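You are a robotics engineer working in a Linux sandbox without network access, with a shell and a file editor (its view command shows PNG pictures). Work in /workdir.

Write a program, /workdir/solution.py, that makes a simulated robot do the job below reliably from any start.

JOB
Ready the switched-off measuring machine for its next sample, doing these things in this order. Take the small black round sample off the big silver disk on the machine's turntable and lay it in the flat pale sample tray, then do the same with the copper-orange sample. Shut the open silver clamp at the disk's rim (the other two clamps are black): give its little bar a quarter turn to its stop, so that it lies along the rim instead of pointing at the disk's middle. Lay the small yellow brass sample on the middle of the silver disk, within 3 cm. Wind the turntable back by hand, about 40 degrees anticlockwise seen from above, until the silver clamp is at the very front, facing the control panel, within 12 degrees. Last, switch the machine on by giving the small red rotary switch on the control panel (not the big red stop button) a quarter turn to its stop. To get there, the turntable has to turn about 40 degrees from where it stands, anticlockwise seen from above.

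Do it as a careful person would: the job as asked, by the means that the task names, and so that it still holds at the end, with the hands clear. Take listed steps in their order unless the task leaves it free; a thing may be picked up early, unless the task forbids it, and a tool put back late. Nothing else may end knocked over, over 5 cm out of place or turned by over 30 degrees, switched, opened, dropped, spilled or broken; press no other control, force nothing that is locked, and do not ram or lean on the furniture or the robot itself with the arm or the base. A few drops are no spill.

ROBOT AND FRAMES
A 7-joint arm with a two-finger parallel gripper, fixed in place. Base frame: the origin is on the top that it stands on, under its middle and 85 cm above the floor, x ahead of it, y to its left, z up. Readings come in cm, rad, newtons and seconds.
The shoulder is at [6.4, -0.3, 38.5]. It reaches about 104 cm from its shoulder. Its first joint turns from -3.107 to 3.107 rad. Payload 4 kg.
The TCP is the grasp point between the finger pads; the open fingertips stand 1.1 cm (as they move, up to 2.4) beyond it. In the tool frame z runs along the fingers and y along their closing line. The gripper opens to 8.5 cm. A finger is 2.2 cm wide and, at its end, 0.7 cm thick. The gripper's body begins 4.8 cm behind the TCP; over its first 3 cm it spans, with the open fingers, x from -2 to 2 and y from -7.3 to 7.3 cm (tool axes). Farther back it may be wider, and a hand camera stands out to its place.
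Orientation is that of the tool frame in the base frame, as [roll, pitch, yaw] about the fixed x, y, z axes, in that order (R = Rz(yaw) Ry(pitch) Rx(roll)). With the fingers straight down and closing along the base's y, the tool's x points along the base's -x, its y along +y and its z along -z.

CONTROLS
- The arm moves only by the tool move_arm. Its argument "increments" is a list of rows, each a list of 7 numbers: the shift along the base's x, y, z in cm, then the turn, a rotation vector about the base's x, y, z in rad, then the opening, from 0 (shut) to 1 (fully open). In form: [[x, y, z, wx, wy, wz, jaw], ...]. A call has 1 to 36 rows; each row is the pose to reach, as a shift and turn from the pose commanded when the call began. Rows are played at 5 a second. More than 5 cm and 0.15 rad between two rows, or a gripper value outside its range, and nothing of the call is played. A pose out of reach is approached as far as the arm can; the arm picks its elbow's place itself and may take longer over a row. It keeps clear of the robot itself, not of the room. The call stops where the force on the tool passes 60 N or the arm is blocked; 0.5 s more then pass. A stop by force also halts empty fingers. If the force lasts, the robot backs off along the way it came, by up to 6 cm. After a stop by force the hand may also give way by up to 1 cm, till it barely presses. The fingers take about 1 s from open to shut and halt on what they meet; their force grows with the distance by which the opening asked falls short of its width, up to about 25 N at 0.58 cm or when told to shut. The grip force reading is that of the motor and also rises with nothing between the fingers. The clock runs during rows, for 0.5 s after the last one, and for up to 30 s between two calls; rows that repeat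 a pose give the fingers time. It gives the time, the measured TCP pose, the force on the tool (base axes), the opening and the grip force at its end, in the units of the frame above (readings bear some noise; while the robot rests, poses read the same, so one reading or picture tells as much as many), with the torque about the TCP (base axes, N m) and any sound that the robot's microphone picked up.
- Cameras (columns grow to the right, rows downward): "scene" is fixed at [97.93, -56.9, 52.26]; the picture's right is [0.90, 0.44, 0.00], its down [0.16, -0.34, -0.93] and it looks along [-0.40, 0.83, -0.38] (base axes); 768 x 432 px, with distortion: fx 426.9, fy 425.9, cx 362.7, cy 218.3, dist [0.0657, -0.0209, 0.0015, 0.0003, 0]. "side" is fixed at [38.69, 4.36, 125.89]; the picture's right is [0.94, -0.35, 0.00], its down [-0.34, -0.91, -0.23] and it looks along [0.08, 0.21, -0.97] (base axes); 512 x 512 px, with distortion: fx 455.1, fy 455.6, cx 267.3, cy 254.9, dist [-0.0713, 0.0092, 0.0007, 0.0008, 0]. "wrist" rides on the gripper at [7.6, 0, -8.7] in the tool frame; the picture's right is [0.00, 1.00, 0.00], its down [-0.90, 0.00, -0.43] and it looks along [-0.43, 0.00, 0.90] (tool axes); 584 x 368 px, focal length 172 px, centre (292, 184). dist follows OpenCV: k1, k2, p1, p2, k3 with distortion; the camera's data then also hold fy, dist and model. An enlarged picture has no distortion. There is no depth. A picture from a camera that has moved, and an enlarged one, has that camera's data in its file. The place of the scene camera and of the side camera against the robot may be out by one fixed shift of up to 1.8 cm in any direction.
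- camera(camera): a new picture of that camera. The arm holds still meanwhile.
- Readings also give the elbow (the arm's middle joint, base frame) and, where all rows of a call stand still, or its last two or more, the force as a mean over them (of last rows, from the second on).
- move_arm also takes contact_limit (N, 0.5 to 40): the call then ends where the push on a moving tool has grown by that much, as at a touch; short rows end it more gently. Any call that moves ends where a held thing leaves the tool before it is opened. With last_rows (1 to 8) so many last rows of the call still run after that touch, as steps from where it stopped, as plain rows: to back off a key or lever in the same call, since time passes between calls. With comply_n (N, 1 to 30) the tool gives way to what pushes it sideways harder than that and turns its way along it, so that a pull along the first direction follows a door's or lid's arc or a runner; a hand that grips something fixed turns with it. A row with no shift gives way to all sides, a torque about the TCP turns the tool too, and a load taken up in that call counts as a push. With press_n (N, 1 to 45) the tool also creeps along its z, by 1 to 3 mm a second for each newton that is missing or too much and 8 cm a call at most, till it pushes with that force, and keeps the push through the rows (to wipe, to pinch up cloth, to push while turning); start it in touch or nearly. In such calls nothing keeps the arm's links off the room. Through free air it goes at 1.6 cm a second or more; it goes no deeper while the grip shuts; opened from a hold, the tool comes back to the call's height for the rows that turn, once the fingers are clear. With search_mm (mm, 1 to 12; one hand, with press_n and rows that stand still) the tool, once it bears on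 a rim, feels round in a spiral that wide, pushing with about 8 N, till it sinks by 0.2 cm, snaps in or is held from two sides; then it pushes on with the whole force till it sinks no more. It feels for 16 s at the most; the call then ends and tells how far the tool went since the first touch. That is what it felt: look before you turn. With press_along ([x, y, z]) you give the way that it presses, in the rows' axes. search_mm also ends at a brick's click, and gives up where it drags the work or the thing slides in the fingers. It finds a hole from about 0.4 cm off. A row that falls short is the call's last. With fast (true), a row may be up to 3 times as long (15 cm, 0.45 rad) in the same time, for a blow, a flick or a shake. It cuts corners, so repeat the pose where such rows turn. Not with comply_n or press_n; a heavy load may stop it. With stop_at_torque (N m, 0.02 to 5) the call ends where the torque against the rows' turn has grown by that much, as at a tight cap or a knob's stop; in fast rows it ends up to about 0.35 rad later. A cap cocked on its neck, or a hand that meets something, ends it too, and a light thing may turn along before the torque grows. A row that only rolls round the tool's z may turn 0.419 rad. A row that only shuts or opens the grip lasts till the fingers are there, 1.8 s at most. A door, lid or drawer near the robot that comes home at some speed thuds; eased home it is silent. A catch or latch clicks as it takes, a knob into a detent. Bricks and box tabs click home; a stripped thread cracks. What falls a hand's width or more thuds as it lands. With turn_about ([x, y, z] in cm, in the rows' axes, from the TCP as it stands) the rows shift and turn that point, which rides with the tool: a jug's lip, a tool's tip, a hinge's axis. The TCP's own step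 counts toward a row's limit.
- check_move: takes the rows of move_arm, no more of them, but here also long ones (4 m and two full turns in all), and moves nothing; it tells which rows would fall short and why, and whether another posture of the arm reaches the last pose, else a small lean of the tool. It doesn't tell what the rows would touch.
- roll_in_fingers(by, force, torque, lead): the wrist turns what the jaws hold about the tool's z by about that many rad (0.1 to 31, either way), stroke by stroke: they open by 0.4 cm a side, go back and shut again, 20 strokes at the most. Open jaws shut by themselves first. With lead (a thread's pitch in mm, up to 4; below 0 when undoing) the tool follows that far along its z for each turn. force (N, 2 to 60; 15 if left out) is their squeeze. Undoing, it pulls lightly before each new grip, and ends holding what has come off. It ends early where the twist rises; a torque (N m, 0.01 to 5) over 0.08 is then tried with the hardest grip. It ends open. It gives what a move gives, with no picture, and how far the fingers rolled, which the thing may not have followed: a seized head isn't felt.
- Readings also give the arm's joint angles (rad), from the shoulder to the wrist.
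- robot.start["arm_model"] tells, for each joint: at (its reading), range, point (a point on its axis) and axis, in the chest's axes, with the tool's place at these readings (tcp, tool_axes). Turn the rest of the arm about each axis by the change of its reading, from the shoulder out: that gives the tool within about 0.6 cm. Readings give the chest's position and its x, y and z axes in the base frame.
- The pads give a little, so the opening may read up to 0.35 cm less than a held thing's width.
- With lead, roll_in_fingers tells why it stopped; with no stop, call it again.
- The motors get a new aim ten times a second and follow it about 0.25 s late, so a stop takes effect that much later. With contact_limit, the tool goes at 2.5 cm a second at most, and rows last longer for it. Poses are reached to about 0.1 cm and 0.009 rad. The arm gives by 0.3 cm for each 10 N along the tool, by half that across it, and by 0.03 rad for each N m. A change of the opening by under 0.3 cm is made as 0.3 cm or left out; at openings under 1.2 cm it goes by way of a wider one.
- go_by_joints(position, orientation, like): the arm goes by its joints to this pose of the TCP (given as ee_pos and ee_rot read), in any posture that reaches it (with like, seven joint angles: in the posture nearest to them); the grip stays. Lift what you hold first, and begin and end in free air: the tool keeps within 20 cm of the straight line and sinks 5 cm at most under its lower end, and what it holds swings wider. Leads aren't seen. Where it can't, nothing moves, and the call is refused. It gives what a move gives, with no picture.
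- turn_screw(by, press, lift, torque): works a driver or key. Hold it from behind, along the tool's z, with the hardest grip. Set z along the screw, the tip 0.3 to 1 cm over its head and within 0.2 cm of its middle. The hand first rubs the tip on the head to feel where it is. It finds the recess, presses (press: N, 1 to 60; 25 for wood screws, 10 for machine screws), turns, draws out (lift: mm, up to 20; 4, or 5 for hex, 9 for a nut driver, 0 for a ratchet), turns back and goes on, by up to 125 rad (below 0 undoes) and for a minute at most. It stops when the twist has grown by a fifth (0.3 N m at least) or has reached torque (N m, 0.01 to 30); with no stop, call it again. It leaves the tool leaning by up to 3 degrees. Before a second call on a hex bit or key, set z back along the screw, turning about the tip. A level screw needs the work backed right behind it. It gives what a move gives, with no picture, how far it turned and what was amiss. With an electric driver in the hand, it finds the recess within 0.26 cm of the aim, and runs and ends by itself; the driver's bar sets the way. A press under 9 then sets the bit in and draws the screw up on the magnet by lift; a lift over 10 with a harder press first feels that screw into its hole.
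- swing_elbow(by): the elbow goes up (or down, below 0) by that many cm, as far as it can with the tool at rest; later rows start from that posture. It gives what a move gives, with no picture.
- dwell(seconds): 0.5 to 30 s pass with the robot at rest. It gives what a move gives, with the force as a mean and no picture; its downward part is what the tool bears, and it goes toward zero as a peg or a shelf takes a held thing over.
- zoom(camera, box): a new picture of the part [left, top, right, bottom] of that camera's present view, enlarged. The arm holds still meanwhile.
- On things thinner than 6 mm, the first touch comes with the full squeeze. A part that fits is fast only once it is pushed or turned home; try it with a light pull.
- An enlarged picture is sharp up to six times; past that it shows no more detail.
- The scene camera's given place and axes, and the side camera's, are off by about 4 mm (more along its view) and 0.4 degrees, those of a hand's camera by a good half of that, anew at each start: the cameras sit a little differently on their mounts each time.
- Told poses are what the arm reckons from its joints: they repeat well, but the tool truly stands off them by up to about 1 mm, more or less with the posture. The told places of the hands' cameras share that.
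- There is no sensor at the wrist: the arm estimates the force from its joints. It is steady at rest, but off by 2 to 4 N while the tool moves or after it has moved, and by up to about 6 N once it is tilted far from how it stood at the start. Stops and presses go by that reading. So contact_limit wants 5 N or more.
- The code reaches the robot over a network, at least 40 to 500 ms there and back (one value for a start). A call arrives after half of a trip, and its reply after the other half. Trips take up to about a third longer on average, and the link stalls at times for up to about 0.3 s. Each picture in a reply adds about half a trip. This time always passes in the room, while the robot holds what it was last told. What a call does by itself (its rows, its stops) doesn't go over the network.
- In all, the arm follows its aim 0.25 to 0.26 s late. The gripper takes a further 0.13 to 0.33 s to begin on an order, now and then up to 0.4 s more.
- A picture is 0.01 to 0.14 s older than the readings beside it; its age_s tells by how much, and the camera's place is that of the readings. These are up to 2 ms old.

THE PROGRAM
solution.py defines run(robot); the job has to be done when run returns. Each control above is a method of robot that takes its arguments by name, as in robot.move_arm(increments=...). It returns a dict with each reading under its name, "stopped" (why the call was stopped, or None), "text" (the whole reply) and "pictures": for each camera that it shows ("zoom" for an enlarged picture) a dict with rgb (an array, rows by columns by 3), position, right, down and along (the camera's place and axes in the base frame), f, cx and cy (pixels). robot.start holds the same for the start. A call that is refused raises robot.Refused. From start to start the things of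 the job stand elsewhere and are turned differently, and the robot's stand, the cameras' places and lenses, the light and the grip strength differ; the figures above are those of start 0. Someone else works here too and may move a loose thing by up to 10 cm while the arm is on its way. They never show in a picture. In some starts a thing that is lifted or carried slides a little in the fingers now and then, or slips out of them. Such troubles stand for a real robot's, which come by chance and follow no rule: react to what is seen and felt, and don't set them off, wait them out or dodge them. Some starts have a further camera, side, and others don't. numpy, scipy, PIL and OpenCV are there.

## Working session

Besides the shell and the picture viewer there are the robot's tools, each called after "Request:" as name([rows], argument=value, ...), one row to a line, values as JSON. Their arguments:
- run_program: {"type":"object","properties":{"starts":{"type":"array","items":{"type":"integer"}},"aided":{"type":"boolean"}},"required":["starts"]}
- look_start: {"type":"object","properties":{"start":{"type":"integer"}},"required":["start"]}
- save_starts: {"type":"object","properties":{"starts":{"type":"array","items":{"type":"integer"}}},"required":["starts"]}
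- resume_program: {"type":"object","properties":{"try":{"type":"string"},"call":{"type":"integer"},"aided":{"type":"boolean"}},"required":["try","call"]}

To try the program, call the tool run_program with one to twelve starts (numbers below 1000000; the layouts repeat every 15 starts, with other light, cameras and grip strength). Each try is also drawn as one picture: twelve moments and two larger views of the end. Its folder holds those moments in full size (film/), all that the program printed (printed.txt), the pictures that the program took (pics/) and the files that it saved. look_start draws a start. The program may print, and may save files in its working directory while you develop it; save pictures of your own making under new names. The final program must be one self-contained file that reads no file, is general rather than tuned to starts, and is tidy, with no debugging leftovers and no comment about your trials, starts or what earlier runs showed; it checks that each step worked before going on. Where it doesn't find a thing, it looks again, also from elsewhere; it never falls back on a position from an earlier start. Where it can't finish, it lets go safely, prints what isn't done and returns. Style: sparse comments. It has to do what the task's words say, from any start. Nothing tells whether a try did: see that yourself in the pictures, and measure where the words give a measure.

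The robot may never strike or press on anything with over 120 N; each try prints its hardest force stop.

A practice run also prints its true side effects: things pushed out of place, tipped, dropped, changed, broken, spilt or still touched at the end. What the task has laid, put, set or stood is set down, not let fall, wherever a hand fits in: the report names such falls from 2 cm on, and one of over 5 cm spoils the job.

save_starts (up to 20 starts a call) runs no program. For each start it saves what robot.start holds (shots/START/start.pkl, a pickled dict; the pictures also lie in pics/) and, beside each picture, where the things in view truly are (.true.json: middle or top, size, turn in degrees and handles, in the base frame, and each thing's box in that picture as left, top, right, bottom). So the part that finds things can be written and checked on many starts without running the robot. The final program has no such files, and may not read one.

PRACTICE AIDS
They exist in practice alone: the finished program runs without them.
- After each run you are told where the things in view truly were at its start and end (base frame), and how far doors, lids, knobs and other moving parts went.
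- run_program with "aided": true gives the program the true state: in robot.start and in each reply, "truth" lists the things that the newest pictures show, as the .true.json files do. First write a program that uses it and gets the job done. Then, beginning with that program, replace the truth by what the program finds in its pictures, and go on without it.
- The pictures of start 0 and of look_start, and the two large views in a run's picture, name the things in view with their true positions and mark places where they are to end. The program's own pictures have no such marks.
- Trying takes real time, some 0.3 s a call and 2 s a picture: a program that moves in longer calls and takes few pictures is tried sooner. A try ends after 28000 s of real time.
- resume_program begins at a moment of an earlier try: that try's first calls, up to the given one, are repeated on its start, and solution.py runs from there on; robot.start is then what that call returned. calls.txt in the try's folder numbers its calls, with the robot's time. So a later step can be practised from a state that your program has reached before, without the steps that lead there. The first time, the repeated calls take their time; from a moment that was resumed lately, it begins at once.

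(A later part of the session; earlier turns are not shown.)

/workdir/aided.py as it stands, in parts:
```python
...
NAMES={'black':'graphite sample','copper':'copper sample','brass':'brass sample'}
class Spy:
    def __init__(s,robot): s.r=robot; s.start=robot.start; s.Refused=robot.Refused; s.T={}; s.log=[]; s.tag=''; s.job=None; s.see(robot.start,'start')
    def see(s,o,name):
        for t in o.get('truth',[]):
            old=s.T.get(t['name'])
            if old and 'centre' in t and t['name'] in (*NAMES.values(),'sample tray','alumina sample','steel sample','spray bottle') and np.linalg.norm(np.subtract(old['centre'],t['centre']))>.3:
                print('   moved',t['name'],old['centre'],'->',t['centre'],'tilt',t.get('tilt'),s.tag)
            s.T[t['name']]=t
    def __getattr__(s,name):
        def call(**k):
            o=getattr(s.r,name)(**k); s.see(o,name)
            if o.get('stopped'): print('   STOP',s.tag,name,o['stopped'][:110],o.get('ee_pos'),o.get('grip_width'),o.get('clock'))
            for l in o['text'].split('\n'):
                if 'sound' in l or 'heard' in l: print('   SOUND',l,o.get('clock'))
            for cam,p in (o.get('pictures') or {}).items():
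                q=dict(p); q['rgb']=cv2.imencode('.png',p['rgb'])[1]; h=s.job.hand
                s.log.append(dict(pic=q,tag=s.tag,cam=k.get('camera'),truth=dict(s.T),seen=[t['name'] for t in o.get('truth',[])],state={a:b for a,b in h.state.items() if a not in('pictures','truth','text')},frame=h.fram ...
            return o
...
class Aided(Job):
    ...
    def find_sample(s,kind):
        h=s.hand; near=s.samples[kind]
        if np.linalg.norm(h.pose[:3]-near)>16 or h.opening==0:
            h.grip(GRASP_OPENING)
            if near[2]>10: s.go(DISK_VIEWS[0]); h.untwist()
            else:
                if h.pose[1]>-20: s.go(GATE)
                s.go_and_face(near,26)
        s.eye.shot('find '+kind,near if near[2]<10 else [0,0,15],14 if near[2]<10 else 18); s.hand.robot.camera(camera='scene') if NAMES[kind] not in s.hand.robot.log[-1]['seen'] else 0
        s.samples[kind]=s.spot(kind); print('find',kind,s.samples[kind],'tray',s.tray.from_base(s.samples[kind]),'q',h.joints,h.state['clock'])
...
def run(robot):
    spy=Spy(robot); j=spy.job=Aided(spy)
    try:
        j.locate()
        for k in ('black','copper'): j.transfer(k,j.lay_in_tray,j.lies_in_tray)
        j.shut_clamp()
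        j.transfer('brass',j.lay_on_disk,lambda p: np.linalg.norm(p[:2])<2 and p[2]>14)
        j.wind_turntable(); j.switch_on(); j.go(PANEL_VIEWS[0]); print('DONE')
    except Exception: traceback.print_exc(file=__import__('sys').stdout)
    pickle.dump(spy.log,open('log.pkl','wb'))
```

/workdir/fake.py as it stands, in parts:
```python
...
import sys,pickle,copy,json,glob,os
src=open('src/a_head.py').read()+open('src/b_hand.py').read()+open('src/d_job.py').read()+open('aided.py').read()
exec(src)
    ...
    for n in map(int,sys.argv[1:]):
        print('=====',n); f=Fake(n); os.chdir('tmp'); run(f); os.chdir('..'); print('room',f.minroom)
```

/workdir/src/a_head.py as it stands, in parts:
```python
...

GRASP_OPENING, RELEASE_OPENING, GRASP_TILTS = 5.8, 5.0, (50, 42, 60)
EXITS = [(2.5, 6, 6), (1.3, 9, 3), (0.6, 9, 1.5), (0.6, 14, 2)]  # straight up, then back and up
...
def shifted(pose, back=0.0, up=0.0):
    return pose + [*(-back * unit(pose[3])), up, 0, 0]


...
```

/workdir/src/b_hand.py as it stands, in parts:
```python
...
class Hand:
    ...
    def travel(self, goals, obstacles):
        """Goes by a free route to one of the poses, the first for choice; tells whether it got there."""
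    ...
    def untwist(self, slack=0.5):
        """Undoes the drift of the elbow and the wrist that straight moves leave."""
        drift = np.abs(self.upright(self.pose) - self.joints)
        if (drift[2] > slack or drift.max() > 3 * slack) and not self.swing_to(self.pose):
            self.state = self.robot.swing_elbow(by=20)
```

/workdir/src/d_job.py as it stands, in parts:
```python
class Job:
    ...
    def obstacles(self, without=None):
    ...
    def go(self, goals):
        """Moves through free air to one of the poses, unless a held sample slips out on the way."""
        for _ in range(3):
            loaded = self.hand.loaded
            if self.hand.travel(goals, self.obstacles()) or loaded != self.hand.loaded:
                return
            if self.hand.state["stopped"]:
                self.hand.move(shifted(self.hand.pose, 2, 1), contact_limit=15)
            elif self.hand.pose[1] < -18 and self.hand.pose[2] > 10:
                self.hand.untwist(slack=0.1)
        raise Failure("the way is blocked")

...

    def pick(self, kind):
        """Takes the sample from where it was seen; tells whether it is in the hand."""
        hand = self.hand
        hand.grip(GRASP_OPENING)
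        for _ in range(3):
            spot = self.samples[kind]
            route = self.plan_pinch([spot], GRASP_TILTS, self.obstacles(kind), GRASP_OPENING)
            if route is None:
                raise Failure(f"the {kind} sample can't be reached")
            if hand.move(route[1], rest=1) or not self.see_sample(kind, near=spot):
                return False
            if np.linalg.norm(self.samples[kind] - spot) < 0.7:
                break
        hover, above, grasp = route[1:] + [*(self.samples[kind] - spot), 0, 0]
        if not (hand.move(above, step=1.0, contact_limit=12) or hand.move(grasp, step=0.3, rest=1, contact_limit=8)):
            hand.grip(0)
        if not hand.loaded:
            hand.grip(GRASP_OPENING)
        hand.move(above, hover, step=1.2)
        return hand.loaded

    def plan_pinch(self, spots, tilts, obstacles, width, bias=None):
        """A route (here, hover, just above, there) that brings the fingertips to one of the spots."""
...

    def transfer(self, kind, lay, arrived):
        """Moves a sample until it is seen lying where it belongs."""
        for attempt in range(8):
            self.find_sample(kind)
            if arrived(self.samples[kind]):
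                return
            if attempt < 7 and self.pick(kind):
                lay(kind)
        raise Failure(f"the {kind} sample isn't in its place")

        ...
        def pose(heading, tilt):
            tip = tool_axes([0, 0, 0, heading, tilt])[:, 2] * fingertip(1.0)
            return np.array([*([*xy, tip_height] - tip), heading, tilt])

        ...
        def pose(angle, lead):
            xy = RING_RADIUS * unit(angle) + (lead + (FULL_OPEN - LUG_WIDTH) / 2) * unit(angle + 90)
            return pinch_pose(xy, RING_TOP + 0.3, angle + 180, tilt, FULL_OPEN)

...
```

Request:
run_program(starts=[0,13], aided=true)

```text
start 0: the program ran to its end; ended at 252 s after 130 calls; force stops 0; side effects: none; picture: runs/013_start0/film.png
truly, at the start (base frame, cm): graphite sample middle [41.8, 60.0, 15.5], turned 0.0 degrees; sample tray middle [77.8, 8.1, 0.5], turned 94.0 degrees; copper sample middle [37.3, 48.7, 15.3], turned 80.0 degrees; front disk clamp middle [30.9, 48.1, 15.2], turned to 90.0 degrees (shut 0.0, open 90.0); brass sample middle [93.5, 0.8, 0.6], turned -24.0 degrees; middle of the circular disk top [41.8, 60.0, 14.8], turned -40.0 degrees; turntable middle [41.8, 60.0, 11.2], turned to -40.0 degrees (shut 0.0, open 360.0); mains switch middle [19.5, 25.7, 4.0], turned to 0.0 degrees (shut 0.0, open 90.0); black trigger lead middle [25.5, 63.0, 59.9]; arm head middle [22.0, 65.3, 44.2], slid to 0.0 (shut 0.0, open 7.2); grey probe lead middle [24.9, 64.1, 63.9]; black sensor lead middle [50.0, 58.0, 38.5]; grey shutter lead middle [24.8, 65.4, 63.2]; black filter lead middle [50.6, 59.2, 39.1]; second belt pulley middle [19.4, 49.8, 11.3], turned to 358.1 degrees (shut 0.0, open 360.0); blue air hose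 middle [-1.4, 49.7, 19.7]
truly, at the end (base frame, cm): graphite sample middle [77.6, 12.1, 1.0], turned -69.0 degrees; sample tray middle [77.8, 8.1, 0.5], turned 94.0 degrees; copper sample middle [74.9, 7.9, 0.8], turned -11.0 degrees; front disk clamp middle [41.7, 43.8, 15.2], turned to 0.0 degrees (shut 0.0, open 90.0); brass sample middle [41.9, 59.9, 15.4], turned 107.0 degrees; middle of the circular disk top [41.9, 60.0, 14.8], turned 2.0 degrees; turntable middle [41.9, 60.0, 11.2], turned to 1.9 degrees (shut 0.0, open 360.0); mains switch middle [19.5, 25.7, 4.0], turned to 90.0 degrees (shut 0.0, open 90.0); jog right key middle [42.2, 17.2, 3.5], slid to -0.0 (shut 0.0, open 0.2); jog down key middle [38.6, 15.4, 3.5], slid to -0.0 (shut 0.0, open 0.2); jog up key middle [38.6, 19.3, 3.5], slid to -0.0 (shut 0.0, open 0.2); home key middle [48.5, 16.8, 3.5], slid to -0.0 (shut 0.0, open 0.2); jog left key middle [35.0, 17.2, 3.5], slid to -0.0 (shut 0.0, open 0.2); zero key middle [53.5, 16.8, 3.5], slid to -0.0 (shut 0.0, open 0.2); speed dial middle [28.8, 18.7, 4.0], turned to 60.0 degrees (shut 0.0, open 120.0); measure key middle [58.5, 16.8, 3.5], slid to -0.0 (shut 0.0, open 0.2)
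truly, parts that move: front disk clamp turns from 0 (shut) to 90 (open) degrees: 90 at the start, -0 to 90 on the way, 0 at the end; turntable turns from 0 (shut) to 360 (open) degrees: -40 at the start, -40 to 1.9 on the way, 1.9 at the end; mains switch turns from 0 (shut) to 90 (open) degrees: 0 at the start, 0 to 90 on the way, 90 at the end; arm head slides from 0 (shut) to 72 (open) mm: 0 at the start, 0 to 0 on the way, 0 at the end; second belt pulley turns from 0 (shut) to 360 (open) degrees: 358.1 at the start, -16.9 to 358.2 on the way, -16.9 at the end; jog right key slides from 0 (shut) to 2 (open) mm: -0 at the start, -0 to -0 on the way, -0 at the end; jog down key slides from 0 (shut) to 2 (open) mm: -0 at the start, -0 to -0 on the way, -0 at the end; jog up key slides from 0 (shut) to 2 (open) mm: -0 at the start, -0 to -0 on the way, -0 at the end
.8] tray [43.33 37.57 14.8 ] q [ 0.84  0.53  0.41  1.89 -1.16  0.8   1.93] 70.2
  plan (array([ -4.04, -12.2 ,  17.23, 117.27,  50.  ]), array([ 2.75, -5.33,  6.  ,  0.  ,  0.  ])) 0.2s
   moved copper sample [37.3, 48.7, 15.3] -> [40.1, 43.3, 21.3] tilt 0 near copper
   moved copper sample [40.1, 43.3, 21.3] -> [42.0, 38.4, 19.9] tilt 15 near copper
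   moved copper sample [42.0, 38.4, 19.9] -> [65.1, 6.6, 13.2] tilt 20 near copper
  plan (array([ 32.1 , -52.56,   2.68,  26.54,  50.02]), array([-5.37, -2.68,  6.  ,  0.  ,  0.  ])) 0.1s
   moved copper sample [65.1, 6.7, 13.2] -> [69.4, 5.2, 6.7] tilt 0 tray
   moved copper sample [69.4, 5.2, 6.7] -> [74.8, 7.9, 3.2] tilt 0 traycheck
   moved copper sample [74.8, 7.9, 3.2] -> [74.9, 7.9, 0.8] tilt 0 traycheck
   STOP traycheck move_arm stopped in row 20: the force on the tool changed by as much as was asked; the commanded pose now lies on the r [73.96, 7.47, 2.78] 3.93 101.0
find copper [ 33.1 -52.1   0.3] tray [0.   2.91 0.3 ] q [ 0.28  1.14  0.6   1.94 -2.36  1.09  2.52] 104.9
clamp -132.48863673283694 90.0 q [ 1.21  0.49  0.02  1.97  0.3   0.37 -0.62] 118.7
clamp -132.48863673283694 -0.0 q [ 1.21  0.49  0.02  1.98  0.34  0.37 -0.67] 141.8
find brass [ 51.7 -59.2   0. ] tray [ -8.38 -15.15   0.  ] q [-0.07  1.04 -0.15  1.24  0.34  0.35 -0.26] 149.8
  plan (array([ 50.69, -59.21,   2.43,   0.52,  50.  ]), array([-6.  , -0.05,  6.  ,  0.  ,  0.  ])) 0.1s
   moved brass sample [93.5, 0.9, 0.6] -> [87.4, 0.8, 6.7] tilt 0 near brass
   moved brass sample [87.4, 0.8, 6.7] -> [42.0, 38.4, 19.9] tilt 15 near brass
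  plan (array([-0.01, -1.01, 17.23, 89.18, 49.96]), array([-0.09, -6.  ,  6.  ,  0.  ,  0.  ])) 0.1s
   moved brass sample [42.0, 38.4, 19.9] -> [41.8, 54.0, 21.4] tilt 0 near brass
   moved brass sample [41.8, 54.0, 21.4] -> [41.7, 60.0, 17.8] tilt 0 near brass
   moved brass sample [41.7, 60.0, 17.8] -> [41.8, 60.0, 15.4] tilt 0 near brass
   STOP near brass move_arm stopped in row 20: the force on the tool changed by as much as was asked; the commanded pose now lies on the r [41.83, 59.04, 17.25] 3.93 177.1
find brass [-0.1 -0.1 14.8] tray [54.19 32.4  14.8 ] q [ 0.1   1.04 -1.01  1.78  1.14  0.11 -0.08] 181.0
clamp -132.48863673283694 0.0 q [ 1.15  0.49 -0.06  1.97  0.41  0.38 -0.72] 183.7
clamp -90.35367315924644 0.0 q [ 0.68  0.59  0.01  1.77 -0.48  0.61  1.26] 221.7
switch 90.0 q [ 1.34  0.61  0.26  2.3  -0.26  0.34  0.87] 226.1
switch 0.0 q [ 1.31  0.6   0.23  2.29 -0.2   0.35  0.81] 249.6
DONE

start 13: the program ran to its end; ended at 253 s after 129 calls; force stops 0; side effects: none; picture: runs/013_start13/film.png
truly, at the start (base frame, cm): graphite sample middle [60.0, -36.8, 15.5], turned -90.0 degrees; sample tray middle [8.5, -88.9, 0.5], turned 119.0 degrees; copper sample middle [68.0, -34.9, 15.3], turned -65.0 degrees; front disk clamp middle [48.1, -25.9, 15.2], turned to 90.0 degrees (shut 0.0, open 90.0); brass sample middle [3.0, -44.2, 0.6], turned -139.0 degrees; middle of the circular disk top [60.0, -36.8, 14.8], turned -130.0 degrees; turntable middle [60.0, -36.8, 11.2], turned to -40.0 degrees (shut 0.0, open 360.0); mains switch middle [25.7, -14.5, 4.0], turned to 0.0 degrees (shut 0.0, open 90.0); arm head middle [65.3, -17.0, 44.2], slid to 0.0 (shut 0.0, open 7.2); black trigger lead middle [63.0, -20.5, 59.9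]; grey probe lead middle [64.1, -19.9, 63.9]; grey shutter lead middle [65.3, -19.8, 63.2]; arm carriage middle [75.3, -6.0, 49.8], slid to 0.0 (shut 0.0, open 13.8); blue air hose middle [49.7, 6.4, 19.7]; red air hose middle [51.9, 7.3, 20.0]; white probe cable middle [56.5, 7.4, 17.6]
truly, at the end (base frame, cm): graphite sample middle [6.2, -86.8, 1.0], turned -176.0 degrees; sample tray middle [8.5, -88.9, 0.5], turned 119.0 degrees; copper sample middle [6.8, -81.9, 0.8], turned -145.0 degrees; front disk clamp middle [43.8, -36.5, 15.2], turned to 0.0 degrees (shut 0.0, open 90.0); brass sample middle [60.1, -37.0, 15.4], turned -88.0 degrees; middle of the circular disk top [60.0, -36.9, 14.8], turned -89.0 degrees; turntable middle [60.0, -36.9, 11.2], turned to 0.9 degrees (shut 0.0, open 360.0); mains switch middle [25.7, -14.5, 4.0], turned to 90.0 degrees (shut 0.0, open 90.0); jog right key middle [17.2, -37.2, 3.5], slid to -0.0 (shut 0.0, open 0.2); jog down key middle [15.4, -33.6, 3.5], slid to -0.0 (shut 0.0, open 0.2); jog up key middle [19.3, -33.6, 3.5], slid to -0.0 (shut 0.0, open 0.2); home key middle [16.8, -43.5, 3.5], slid to -0.0 (shut 0.0, open 0.2); jog left key middle [17.2, -30.0, 3.5], slid to -0.0 (shut 0.0, open 0.2); zero key middle [16.8, -48.5, 3.5], slid to -0.0 (shut 0.0, open 0.2); speed dial middle [18.7, -23.8, 4.0], turned to 60.0 degrees (shut 0.0, open 120.0); measure key middle [16.8, -53.5, 3.5], slid to -0.0 (shut 0.0, open 0.2)
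truly, parts that move: front disk clamp turns from 0 (shut) to 90 (open) degrees: 90 at the start, -0 to 90 on the way, 0 at the end; turntable turns from 0 (shut) to 360 (open) degrees: -40 at the start, -40 to 0.9 on the way, 0.9 at the end; mains switch turns from 0 (shut) to 90 (open) degrees: 0 at the start, 0 to 90 on the way, 90 at the end; arm head slides from 0 (shut) to 72 (open) mm: 0 at the start, 0 to 0 on the way, 0 at the end; arm carriage slides from 0 (shut) to 138 (open) mm: 0 at the start, 0 to 0 on the way, 0 at the end; jog right key slides from 0 (shut) to 2 (open) mm: -0 at the start, -0 to -0 on the way, -0 at the end; jog down key slides from 0 (shut) to 2 (open) mm: -0 at the start, -0 to -0 on the way, -0 at the end; jog up key slides from 0 (shut) to 2 (open) mm: -0 at the start, -0 to -0 on the way, -0 at the end
 [-1.07  0.48  0.11  1.94 -1.01  0.74  1.94] 77.5
  plan (array([ -1.64,   6.63,  17.02, 100.63,  60.  ]), array([ 1.66, -8.85,  1.5 ,  0.  ,  0.  ])) 0.2s
   moved copper sample [68.0, -34.9, 15.3] -> [59.2, -36.5, 16.9] tilt 0 near copper
   moved copper sample [59.2, -36.5, 16.9] -> [38.5, -37.1, 19.8] tilt 24 near copper
   moved copper sample [38.5, -37.1, 19.8] -> [8.2, -76.2, 13.3] tilt 30 near copper
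  plan (array([ 43.7 , -53.64,   2.47,  20.6 ,  60.1 ]), array([-5.62, -2.11,  6.  ,  0.  ,  0.  ])) 0.1s
   moved copper sample [8.2, -76.2, 13.3] -> [4.8, -76.2, 6.8] tilt 1 tray
   moved copper sample [4.8, -76.2, 6.8] -> [6.9, -81.9, 3.2] tilt 1 traycheck
   moved copper sample [6.9, -81.9, 3.2] -> [6.8, -81.9, 0.8] tilt 0 traycheck
   STOP traycheck move_arm stopped in row 20: the force on the tool changed by as much as was asked; the commanded pose now lies on the r [6.3, -80.51, 2.49] 3.93 110.8
find copper [ 45.1 -53.2   0.3] tray [ 6.95 -1.91  0.3 ] q [-2.15  1.35 -0.62  1.54  0.54 -0.44  0.44] 114.7
clamp -132.48863673283694 90.0 q [-0.09  0.43  0.5   2.15 -0.47  0.29  0.2 ] 119.4
clamp -132.48863673283694 -0.0 q [-0.12  0.43  0.46  2.15 -0.4   0.28  0.13] 141.4
find brass [  7.4 -57.    0. ] tray [ 41.76 -16.86   0.  ] q [-1.43  0.5   0.27  2.26 -0.55  0.25  0.55] 149.2
  plan (array([  7.16, -57.98,   2.43,  76.12,  50.  ]), array([-1.44, -5.82,  6.  ,  0.  ,  0.  ])) 0.2s
   moved brass sample [3.0, -44.2, 0.6] -> [-2.8, -42.7, 6.5] tilt 0 near brass
   moved brass sample [-2.8, -42.7, 6.5] -> [38.5, -37.0, 19.9] tilt 15 near brass
  plan (array([-0.08, -1.01, 17.23, 85.73, 50.13]), array([-0.45, -5.98,  6.  ,  0.  ,  0.  ])) 0.1s
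   moved brass sample [38.5, -37.0, 19.9] -> [54.0, -36.4, 21.3] tilt 0 near brass
   moved brass sample [54.0, -36.4, 21.3] -> [60.0, -36.8, 17.8] tilt 0 near brass
   moved brass sample [60.0, -36.8, 17.8] -> [60.1, -36.9, 15.4] tilt 0 near brass
   STOP near brass move_arm stopped in row 20: the force on the tool changed by as much as was asked; the commanded pose now lies on the r [59.03, -36.83, 17.28] 3.93 177.0
find brass [ 0.1  0.1 14.8] tray [ 20.46 -70.34  14.8 ] q [-1.57  0.95 -0.94  1.94  0.04 -0.03  1.  ] 180.7
clamp -132.48863673283694 0.0 q [-0.43  0.4   0.06  2.14  0.26  0.27 -0.5 ] 186.6
clamp -91.0609116902642 0.0 q [-1.03  0.54 -0.02  1.87 -0.51  0.59  1.41] 222.5
switch 90.0 q [-0.39  0.57  0.22  2.45 -0.25  0.21  1.  ] 226.9
switch 0.0 q [-0.4   0.57  0.2   2.44 -0.18  0.22  0.92] 249.8
DONE
```

```bash
cd /workdir && python3 fake.py 7 | grep -v moved | tail -14 | cut -c1-170
```

```text
find black [ 27.7 -55.9   0.2] tray [ 3.99 -0.96  0.2 ] q [-0.74  1.2  -0.62  2.23  0.24 -0.73  0.84] 50.4
   untwist [-0.    0.63 -0.91  1.99  0.1   0.31  0.79] -> [ 0.61  0.44 -0.02  2.01 -1.05  0.56  1.82]
find copper [-2.1  9.9 14.8] tray [75.26 10.79 14.8 ] q [ 0.61  0.44 -0.02  2.01 -1.05  0.56  1.82] 55.2
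  plan (array([-1.91,  8.52, 17.02, 97.68, 60.  ]), array([ 1.2 , -8.92,  1.5 ,  0.  ,  0.  ])) 0.2s
   untwist [-0.61  0.68 -0.35  2.18 -1.92  0.16  2.71] -> [-0.77  0.74 -0.57  2.17  0.08 -0.05  0.75]
  plan (array([ 23.34, -60.29,   2.47,  20.2 ,  60.  ]), array([-5.63, -2.07,  6.  ,  0.  ,  0.  ])) 0.2s
find copper [ 24.6 -59.8   0.3] tray [1.02 3.04 0.3 ] q [-0.97  1.42 -0.6   2.34  0.49 -0.97  0.96] 85.3
Traceback (most recent call last):
  File "<string>", line 657, in run
  File "<string>", line 528, in shut_clamp
  File "<string>", line 644, in find_clamp
  File "<string>", line 394, in go
Failure: the way is blocked
room 0.14166416133537174
```

View /workdir/runs/013_start13/film.png

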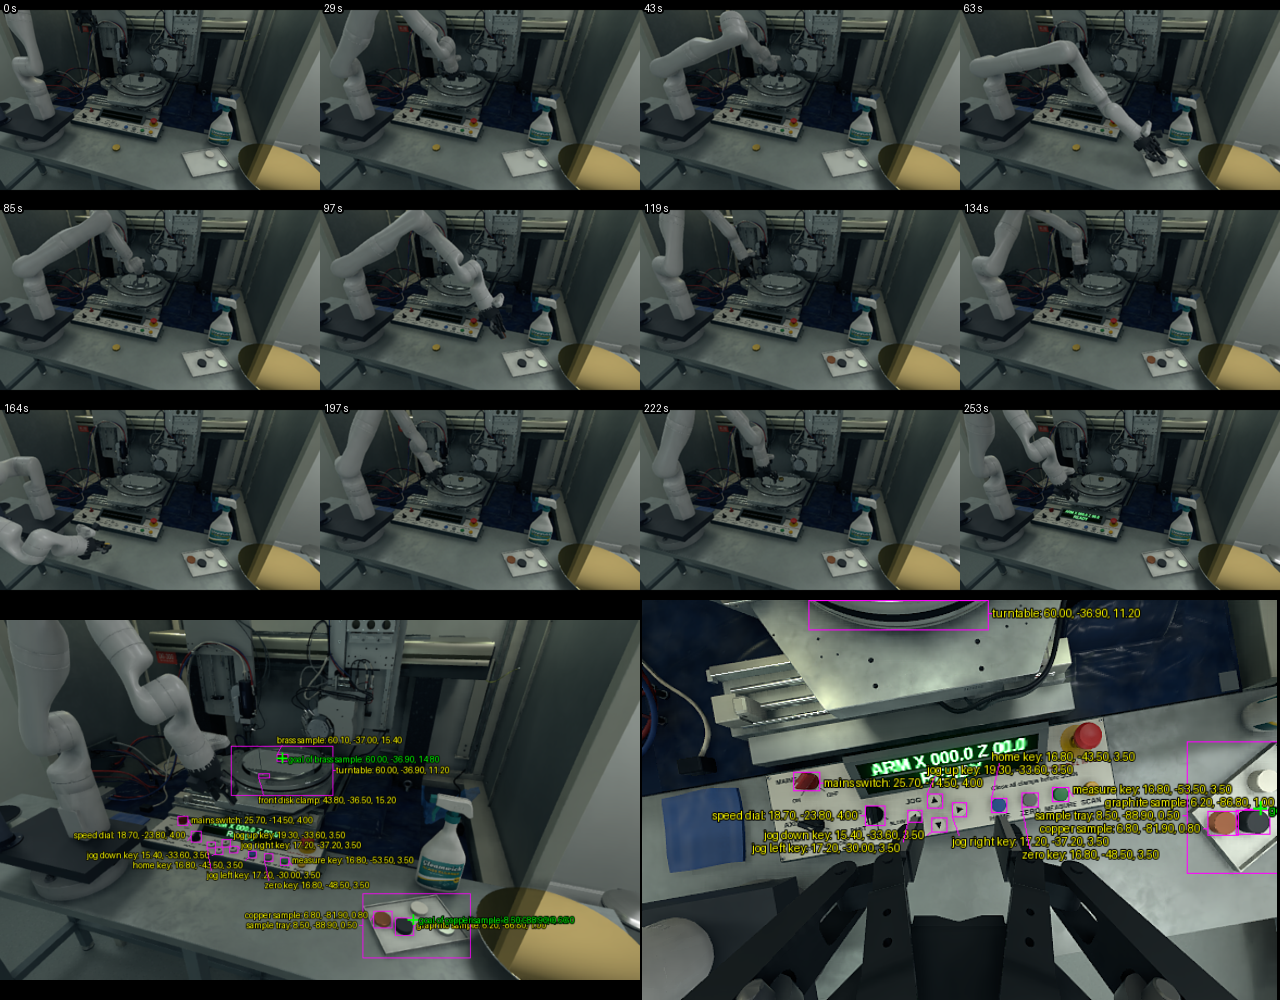

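```bash
cd /workdir && python3 - <<'E'
s=open('src/d_job.py').read()
s=s.replace('''            elif self.hand.pose[1] < -18 and self.hand.pose[2] > 10:
                self.hand.untwist(slack=0.1)
''','''            elif self.hand.travel([shifted(self.hand.pose, back, 8) for back in (0, 8, -8)], self.obstacles()):
                self.hand.untwist(slack=0.1)
''')
s=s.replace("def pick(self, kind):","def pick(self, kind, tilts):").replace("self.plan_pinch([spot], GRASP_TILTS,","self.plan_pinch([spot], tilts,")
s=s.replace("def transfer(self, kind, lay, arrived):","def transfer(self, kind, tilts, lay, arrived):").replace("self.pick(kind):","self.pick(kind, tilts):")
open('src/d_job.py','w').write(s)
s=open('src/a_head.py').read()
s=s.replace("GRASP_OPENING, RELEASE_OPENING, GRASP_TILTS = 5.8, 5.0, (50, 42, 60)","GRASP_OPENING, RELEASE_OPENING = 5.8, 5.0\nTILTS_FOR_TRAY, TILTS_FOR_DISK = (50, 42, 60), (42, 34, 50, 60)")
open('src/a_head.py','w').write(s)
s=open('aided.py').read()
s=s.replace("j.transfer(k,j.lay_in_tray","j.transfer(k,TILTS_FOR_TRAY,j.lay_in_tray").replace("j.transfer('brass',j.lay","j.transfer('brass',TILTS_FOR_DISK,j.lay")
s=s.replace("if np.linalg.norm(h.pose[:3]-near)>16 or h.opening==0:","if 1:")
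s=s.replace("NAMES={","import builtins\nOUT=[]\ndef print(*a,**k): OUT.append(' '.join(map(str,a)))\nNAMES={")
s=s.replace('''            if old and 'centre' in t and t['name'] in''','''            if s.job and s.job.hand.opening==0 and t['name'] in NAMES.values() and 'ee_pos' in o and np.linalg.norm(np.subtract(t['centre'],o['ee_pos']))<9:
                off=np.subtract(t['centre'],o['ee_pos'])@Rotation.from_euler('xyz',o['ee_rot']).as_matrix()
                if s.off is None or np.linalg.norm(off-s.off)>.25: print('   held' if s.off is None else '   SLID',t['name'],off,'tilt',t.get('tilt'),t['centre'],o['grip_width'],o['clock'])
                s.off=off
            elif old and 'centre' in t and t['name'] in''').replace("s.job=None;","s.job=None; s.off=None;")
s=s.replace("print('   moved',t['name'],old['centre'],'->',t['centre'],'tilt',t.get('tilt'),s.tag)","print('   MOVED',t['name'],old['centre'],'->',t['centre'],'tilt',t.get('tilt'),s.tag,'tcp',o.get('ee_pos'),o.get('clock'))")
s=s.replace("            o=getattr(s.r,name)(**k); s.see(o,name)\n","            o=getattr(s.r,name)(**k); s.see(o,name)\n            if s.job.hand.opening>0: s.off=None\n")
s=s.replace("except Exception: traceback.print_exc(file=__import__('sys').stdout)","except Exception: print(traceback.format_exc())")
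s=s.replace("    pickle.dump(spy.log,open('log.pkl','wb'))","    pickle.dump(spy.log,open('log.pkl','wb')); open('log.txt','w').write('\\n'.join(OUT)+'\\n'); builtins.print(OUT[-1][-200:]); OUT.clear()")
open('aided.py','w').write(s)
s=open('fake.py').read()
s=s.replace("os.chdir('..'); print('room',f.minroom)","os.chdir('..'); builtins.print('room',f.minroom)").replace("print('=====',n)","builtins.print('=====',n)")
open('fake.py','w').write(s)
E
python3 fake.py 7 1 2 11 12 14| tr '\n' ' '; cat src/a_head.py src/b_hand.py src/d_job.py aided.py > solution.py
```

```text
===== 7 DONE room 0.12563098943253426 ===== 1 DONE room 0.184339544467381 ===== 2 DONE room 0.14967021824460502 ===== 11 DONE room 0.13885987252726695 ===== 12 DONE room 0.13820911350549903 ===== 14 DONE room 0.08625822148651263 
```

Request:
run_program(starts=[16,17,18,19,20,21,22,23,24,25,26,27], aided=true)

```text
start 16: the program ran to its end; ended at 293 s after 142 calls; force stops 0; side effects: none; picture: runs/014_start16/film.png
truly, at the start (base frame, cm): graphite sample middle [41.8, 60.0, 15.5], turned 0.0 degrees; sample tray middle [86.1, 5.8, 0.5], turned -117.0 degrees; copper sample middle [32.7, 65.1, 15.3], turned -95.0 degrees; front disk clamp middle [30.9, 48.1, 15.2], turned to 90.0 degrees (shut 0.0, open 90.0); brass sample middle [65.5, -10.1, 0.6], turned 30.0 degrees; middle of the circular disk top [41.8, 60.0, 14.8], turned -40.0 degrees; turntable middle [41.8, 60.0, 11.2], turned to -40.0 degrees (shut 0.0, open 360.0); mains switch middle [19.5, 25.7, 4.0], turned to 0.0 degrees (shut 0.0, open 90.0); black trigger lead middle [25.5, 63.0, 59.9]; arm head middle [22.0, 65.3, 44.2], slid to 0.0 (shut 0.0, open 7.2); grey probe lead middle [24.9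, 64.1, 63.9]; grey shutter lead middle [24.8, 65.4, 63.2]; black sensor lead middle [50.0, 58.0, 38.5]; black filter lead middle [50.6, 59.2, 39.1]; second belt pulley middle [19.4, 49.8, 11.3], turned to 358.1 degrees (shut 0.0, open 360.0); blue air hose middle [-1.4, 49.7, 19.7]
truly, at the end (base frame, cm): graphite sample middle [86.0, 2.7, 1.0], turned -78.0 degrees; sample tray middle [86.1, 5.8, 0.5], turned -117.0 degrees; copper sample middle [81.8, 1.3, 0.8], turned 168.0 degrees; front disk clamp middle [41.8, 43.8, 15.2], turned to 0.0 degrees (shut 0.0, open 90.0); brass sample middle [42.0, 60.0, 15.4], turned 151.0 degrees; middle of the circular disk top [41.9, 60.0, 14.8], turned 2.0 degrees; turntable middle [41.9, 60.0, 11.2], turned to 2.0 degrees (shut 0.0, open 360.0); mains switch middle [19.5, 25.7, 4.0], turned to 90.0 degrees (shut 0.0, open 90.0); jog right key middle [42.2, 17.2, 3.5], slid to -0.0 (shut 0.0, open 0.2); jog down key middle [38.6, 15.4, 3.5], slid to -0.0 (shut 0.0, open 0.2); jog up key middle [38.6, 19.3, 3.5], slid to -0.0 (shut 0.0, open 0.2); home key middle [48.5, 16.8, 3.5], slid to -0.0 (shut 0.0, open 0.2); jog left key middle [35.0, 17.2, 3.5], slid to -0.0 (shut 0.0, open 0.2); zero key middle [53.5, 16.8, 3.5], slid to -0.0 (shut 0.0, open 0.2); speed dial middle [28.8, 18.7, 4.0], turned to 60.0 degrees (shut 0.0, open 120.0); measure key middle [58.5, 16.8, 3.5], slid to -0.0 (shut 0.0, open 0.2)
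truly, parts that move: front disk clamp turns from 0 (shut) to 90 (open) degrees: 90 at the start, -0 to 90 on the way, 0 at the end; turntable turns from 0 (shut) to 360 (open) degrees: -40 at the start, -40 to 2 on the way, 2 at the end; mains switch turns from 0 (shut) to 90 (open) degrees: 0 at the start, 0 to 90 on the way, 90 at the end; arm head slides from 0 (shut) to 72 (open) mm: 0 at the start, 0 to 0 on the way, 0 at the end; second belt pulley turns from 0 (shut) to 360 (open) degrees: 358.1 at the start, -18.2 to 358.1 on the way, -18.2 at the end; jog right key slides from 0 (shut) to 2 (open) mm: -0 at the start, -0 to -0 on the way, -0 at the end; jog down key slides from 0 (shut) to 2 (open) mm: -0 at the start, -0 to -0 on the way, -0 at the end; jog up key slides from 0 (shut) to 2 (open) mm: -0 at the start, -0 to -0 on the way, -0 at the end
DONE

start 17: the program ran to its end; ended at 335 s after 154 calls; force stops 0; side effects: none; picture: runs/014_start17/film.png
truly, at the start (base frame, cm): graphite sample middle [41.8, 60.0, 15.5], turned 0.0 degrees; sample tray middle [81.7, 10.0, 0.5], turned -102.0 degrees; copper sample middle [40.6, 71.3, 15.3], turned 52.0 degrees; front disk clamp middle [30.9, 48.1, 15.2], turned to 90.0 degrees (shut 0.0, open 90.0); brass sample middle [52.3, -3.8, 0.6], turned 98.0 degrees; middle of the circular disk top [41.8, 60.0, 14.8], turned -40.0 degrees; turntable middle [41.8, 60.0, 11.2], turned to -40.0 degrees (shut 0.0, open 360.0); mains switch middle [19.5, 25.7, 4.0], turned to 0.0 degrees (shut 0.0, open 90.0); black sensor lead middle [50.0, 58.0, 38.5]; black filter lead middle [50.6, 59.2, 39.1]; black trigger lead middle [25.5, 63.0, 59.9]; sensor drum middle [56.0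, 59.7, 29.1], turned to 0.0 degrees (shut 0.0, open 10.0); jog up key middle [38.6, 19.3, 3.5], slid to -0.0 (shut 0.0, open 0.2); arm head middle [22.0, 65.3, 44.2], slid to 0.0 (shut 0.0, open 7.2); jog left key middle [35.0, 17.2, 3.5], slid to -0.0 (shut 0.0, open 0.2); jog right key middle [42.2, 17.2, 3.5], slid to -0.0 (shut 0.0, open 0.2)
truly, at the end (base frame, cm): graphite sample middle [83.1, 6.7, 1.0], turned -116.0 degrees; sample tray middle [81.7, 10.0, 0.5], turned -102.0 degrees; copper sample middle [78.0, 6.8, 0.8], turned -27.0 degrees; front disk clamp middle [41.8, 43.8, 15.2], turned to 0.0 degrees (shut 0.0, open 90.0); brass sample middle [41.9, 60.0, 15.4], turned -176.0 degrees; middle of the circular disk top [41.9, 60.0, 14.8], turned 2.0 degrees; turntable middle [41.9, 60.0, 11.2], turned to 2.0 degrees (shut 0.0, open 360.0); mains switch middle [19.5, 25.7, 4.0], turned to 90.0 degrees (shut 0.0, open 90.0); jog right key middle [42.2, 17.2, 3.5], slid to -0.0 (shut 0.0, open 0.2); jog down key middle [38.6, 15.4, 3.5], slid to -0.0 (shut 0.0, open 0.2); jog up key middle [38.6, 19.3, 3.5], slid to -0.0 (shut 0.0, open 0.2); home key middle [48.5, 16.8, 3.5], slid to -0.0 (shut 0.0, open 0.2); jog left key middle [35.0, 17.2, 3.5], slid to -0.0 (shut 0.0, open 0.2); zero key middle [53.5, 16.8, 3.5], slid to -0.0 (shut 0.0, open 0.2); speed dial middle [28.8, 18.7, 4.0], turned to 60.0 degrees (shut 0.0, open 120.0); measure key middle [58.5, 16.8, 3.5], slid to -0.0 (shut 0.0, open 0.2)
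truly, parts that move: front disk clamp turns from 0 (shut) to 90 (open) degrees: 90 at the start, -0.1 to 90 on the way, 0 at the end; turntable turns from 0 (shut) to 360 (open) degrees: -40 at the start, -40 to 2 on the way, 2 at the end; mains switch turns from 0 (shut) to 90 (open) degrees: 0 at the start, 0 to 90 on the way, 90 at the end; sensor drum turns from 0 (shut) to 10 (open) degrees: 0 at the start, 0 to 0 on the way, 0 at the end; jog up key slides from 0 (shut) to 2 (open) mm: -0 at the start, -0 to -0 on the way, -0 at the end; arm head slides from 0 (shut) to 72 (open) mm: 0 at the start, 0 to 0 on the way, 0 at the end; jog left key slides from 0 (shut) to 2 (open) mm: -0 at the start, -0 to -0 on the way, -0 at the end; jog right key slides from 0 (shut) to 2 (open) mm: -0 at the start, -0 to -0 on the way, -0 at the end
DONE

start 18: the program ran to its end; ended at 278 s after 141 calls; force stops 0; side effects: none; picture: runs/014_start18/film.png
truly, at the start (base frame, cm): graphite sample middle [41.8, 60.0, 15.5], turned 0.0 degrees; sample tray middle [80.4, 20.3, 0.5], turned -113.0 degrees; copper sample middle [36.6, 68.2, 15.3], turned 100.0 degrees; front disk clamp middle [30.9, 48.1, 15.2], turned to 90.0 degrees (shut 0.0, open 90.0); brass sample middle [67.3, -4.0, 0.6], turned 161.0 degrees; middle of the circular disk top [41.8, 60.0, 14.8], turned -40.0 degrees; turntable middle [41.8, 60.0, 11.2], turned to -40.0 degrees (shut 0.0, open 360.0); mains switch middle [19.5, 25.7, 4.0], turned to 0.0 degrees (shut 0.0, open 90.0); jog right key middle [42.2, 17.2, 3.5], slid to -0.0 (shut 0.0, open 0.2); home key middle [48.5, 16.8, 3.5], slid to -0.0 (shut 0.0, open 0.2); jog down key middle [38.6, 15.4, 3.5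], slid to -0.0 (shut 0.0, open 0.2); zero key middle [53.5, 16.8, 3.5], slid to -0.0 (shut 0.0, open 0.2); jog up key middle [38.6, 19.3, 3.5], slid to -0.0 (shut 0.0, open 0.2); jog left key middle [35.0, 17.2, 3.5], slid to -0.0 (shut 0.0, open 0.2); measure key middle [58.5, 16.8, 3.5], slid to -0.0 (shut 0.0, open 0.2); speed dial middle [28.8, 18.7, 4.0], turned to 60.0 degrees (shut 0.0, open 120.0)
truly, at the end (base frame, cm): graphite sample middle [80.2, 17.1, 1.0], turned -56.0 degrees; sample tray middle [80.4, 20.3, 0.5], turned -113.0 degrees; copper sample middle [75.9, 15.1, 0.8], turned 72.0 degrees; front disk clamp middle [41.8, 43.8, 15.2], turned to 0.0 degrees (shut 0.0, open 90.0); brass sample middle [41.8, 60.1, 15.4], turned -74.0 degrees; middle of the circular disk top [41.9, 60.0, 14.8], turned 2.0 degrees; turntable middle [41.9, 60.0, 11.2], turned to 1.9 degrees (shut 0.0, open 360.0); mains switch middle [19.5, 25.7, 4.0], turned to 90.0 degrees (shut 0.0, open 90.0); jog right key middle [42.2, 17.2, 3.5], slid to -0.0 (shut 0.0, open 0.2); jog down key middle [38.6, 15.4, 3.5], slid to -0.0 (shut 0.0, open 0.2); jog up key middle [38.6, 19.3, 3.5], slid to -0.0 (shut 0.0, open 0.2); home key middle [48.5, 16.8, 3.5], slid to -0.0 (shut 0.0, open 0.2); jog left key middle [35.0, 17.2, 3.5], slid to -0.0 (shut 0.0, open 0.2); zero key middle [53.5, 16.8, 3.5], slid to -0.0 (shut 0.0, open 0.2); speed dial middle [28.8, 18.7, 4.0], turned to 60.0 degrees (shut 0.0, open 120.0); measure key middle [58.5, 16.8, 3.5], slid to -0.0 (shut 0.0, open 0.2)
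truly, parts that move: front disk clamp turns from 0 (shut) to 90 (open) degrees: 90 at the start, -0 to 90 on the way, 0 at the end; turntable turns from 0 (shut) to 360 (open) degrees: -40 at the start, -40 to 1.9 on the way, 1.9 at the end; mains switch turns from 0 (shut) to 90 (open) degrees: 0 at the start, 0 to 90 on the way, 90 at the end; jog right key slides from 0 (shut) to 2 (open) mm: -0 at the start, -0 to -0 on the way, -0 at the end; home key slides from 0 (shut) to 2 (open) mm: -0 at the start, -0 to -0 on the way, -0 at the end; jog down key slides from 0 (shut) to 2 (open) mm: -0 at the start, -0 to -0 on the way, -0 at the end; zero key slides from 0 (shut) to 2 (open) mm: -0 at the start, -0 to -0 on the way, -0 at the end; jog up key slides from 0 (shut) to 2 (open) mm: -0 at the start, -0 to -0 on the way, -0 at the end
DONE

start 19: the program ran to its end; ended at 395 s after 167 calls; force stops 0; side effects: none; picture: runs/014_start19/film.png
truly, at the start (base frame, cm): graphite sample middle [41.8, 60.0, 15.5], turned 0.0 degrees; sample tray middle [91.4, 8.1, 0.5], turned -145.0 degrees; copper sample middle [53.4, 56.1, 15.3], turned 171.0 degrees; front disk clamp middle [30.9, 48.1, 15.2], turned to 90.0 degrees (shut 0.0, open 90.0); brass sample middle [62.2, 1.6, 0.6], turned 136.0 degrees; middle of the circular disk top [41.8, 60.0, 14.8], turned -40.0 degrees; turntable middle [41.8, 60.0, 11.2], turned to -40.0 degrees (shut 0.0, open 360.0); mains switch middle [19.5, 25.7, 4.0], turned to 0.0 degrees (shut 0.0, open 90.0); blue air hose middle [-1.4, 49.7, 19.7]; red air hose middle [-2.3, 51.9, 20.0]; arm head middle [22.0, 65.3, 44.2], slid to 0.0 (shut 0.0, open 7.2); black trigger lead middle [25.5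, 63.0, 59.9]; white probe cable middle [-2.4, 56.5, 17.6]; grey probe lead middle [24.9, 64.1, 63.9]; grey shutter lead middle [24.8, 65.4, 63.2]; arm carriage middle [11.0, 75.3, 49.8], slid to 0.0 (shut 0.0, open 13.8)
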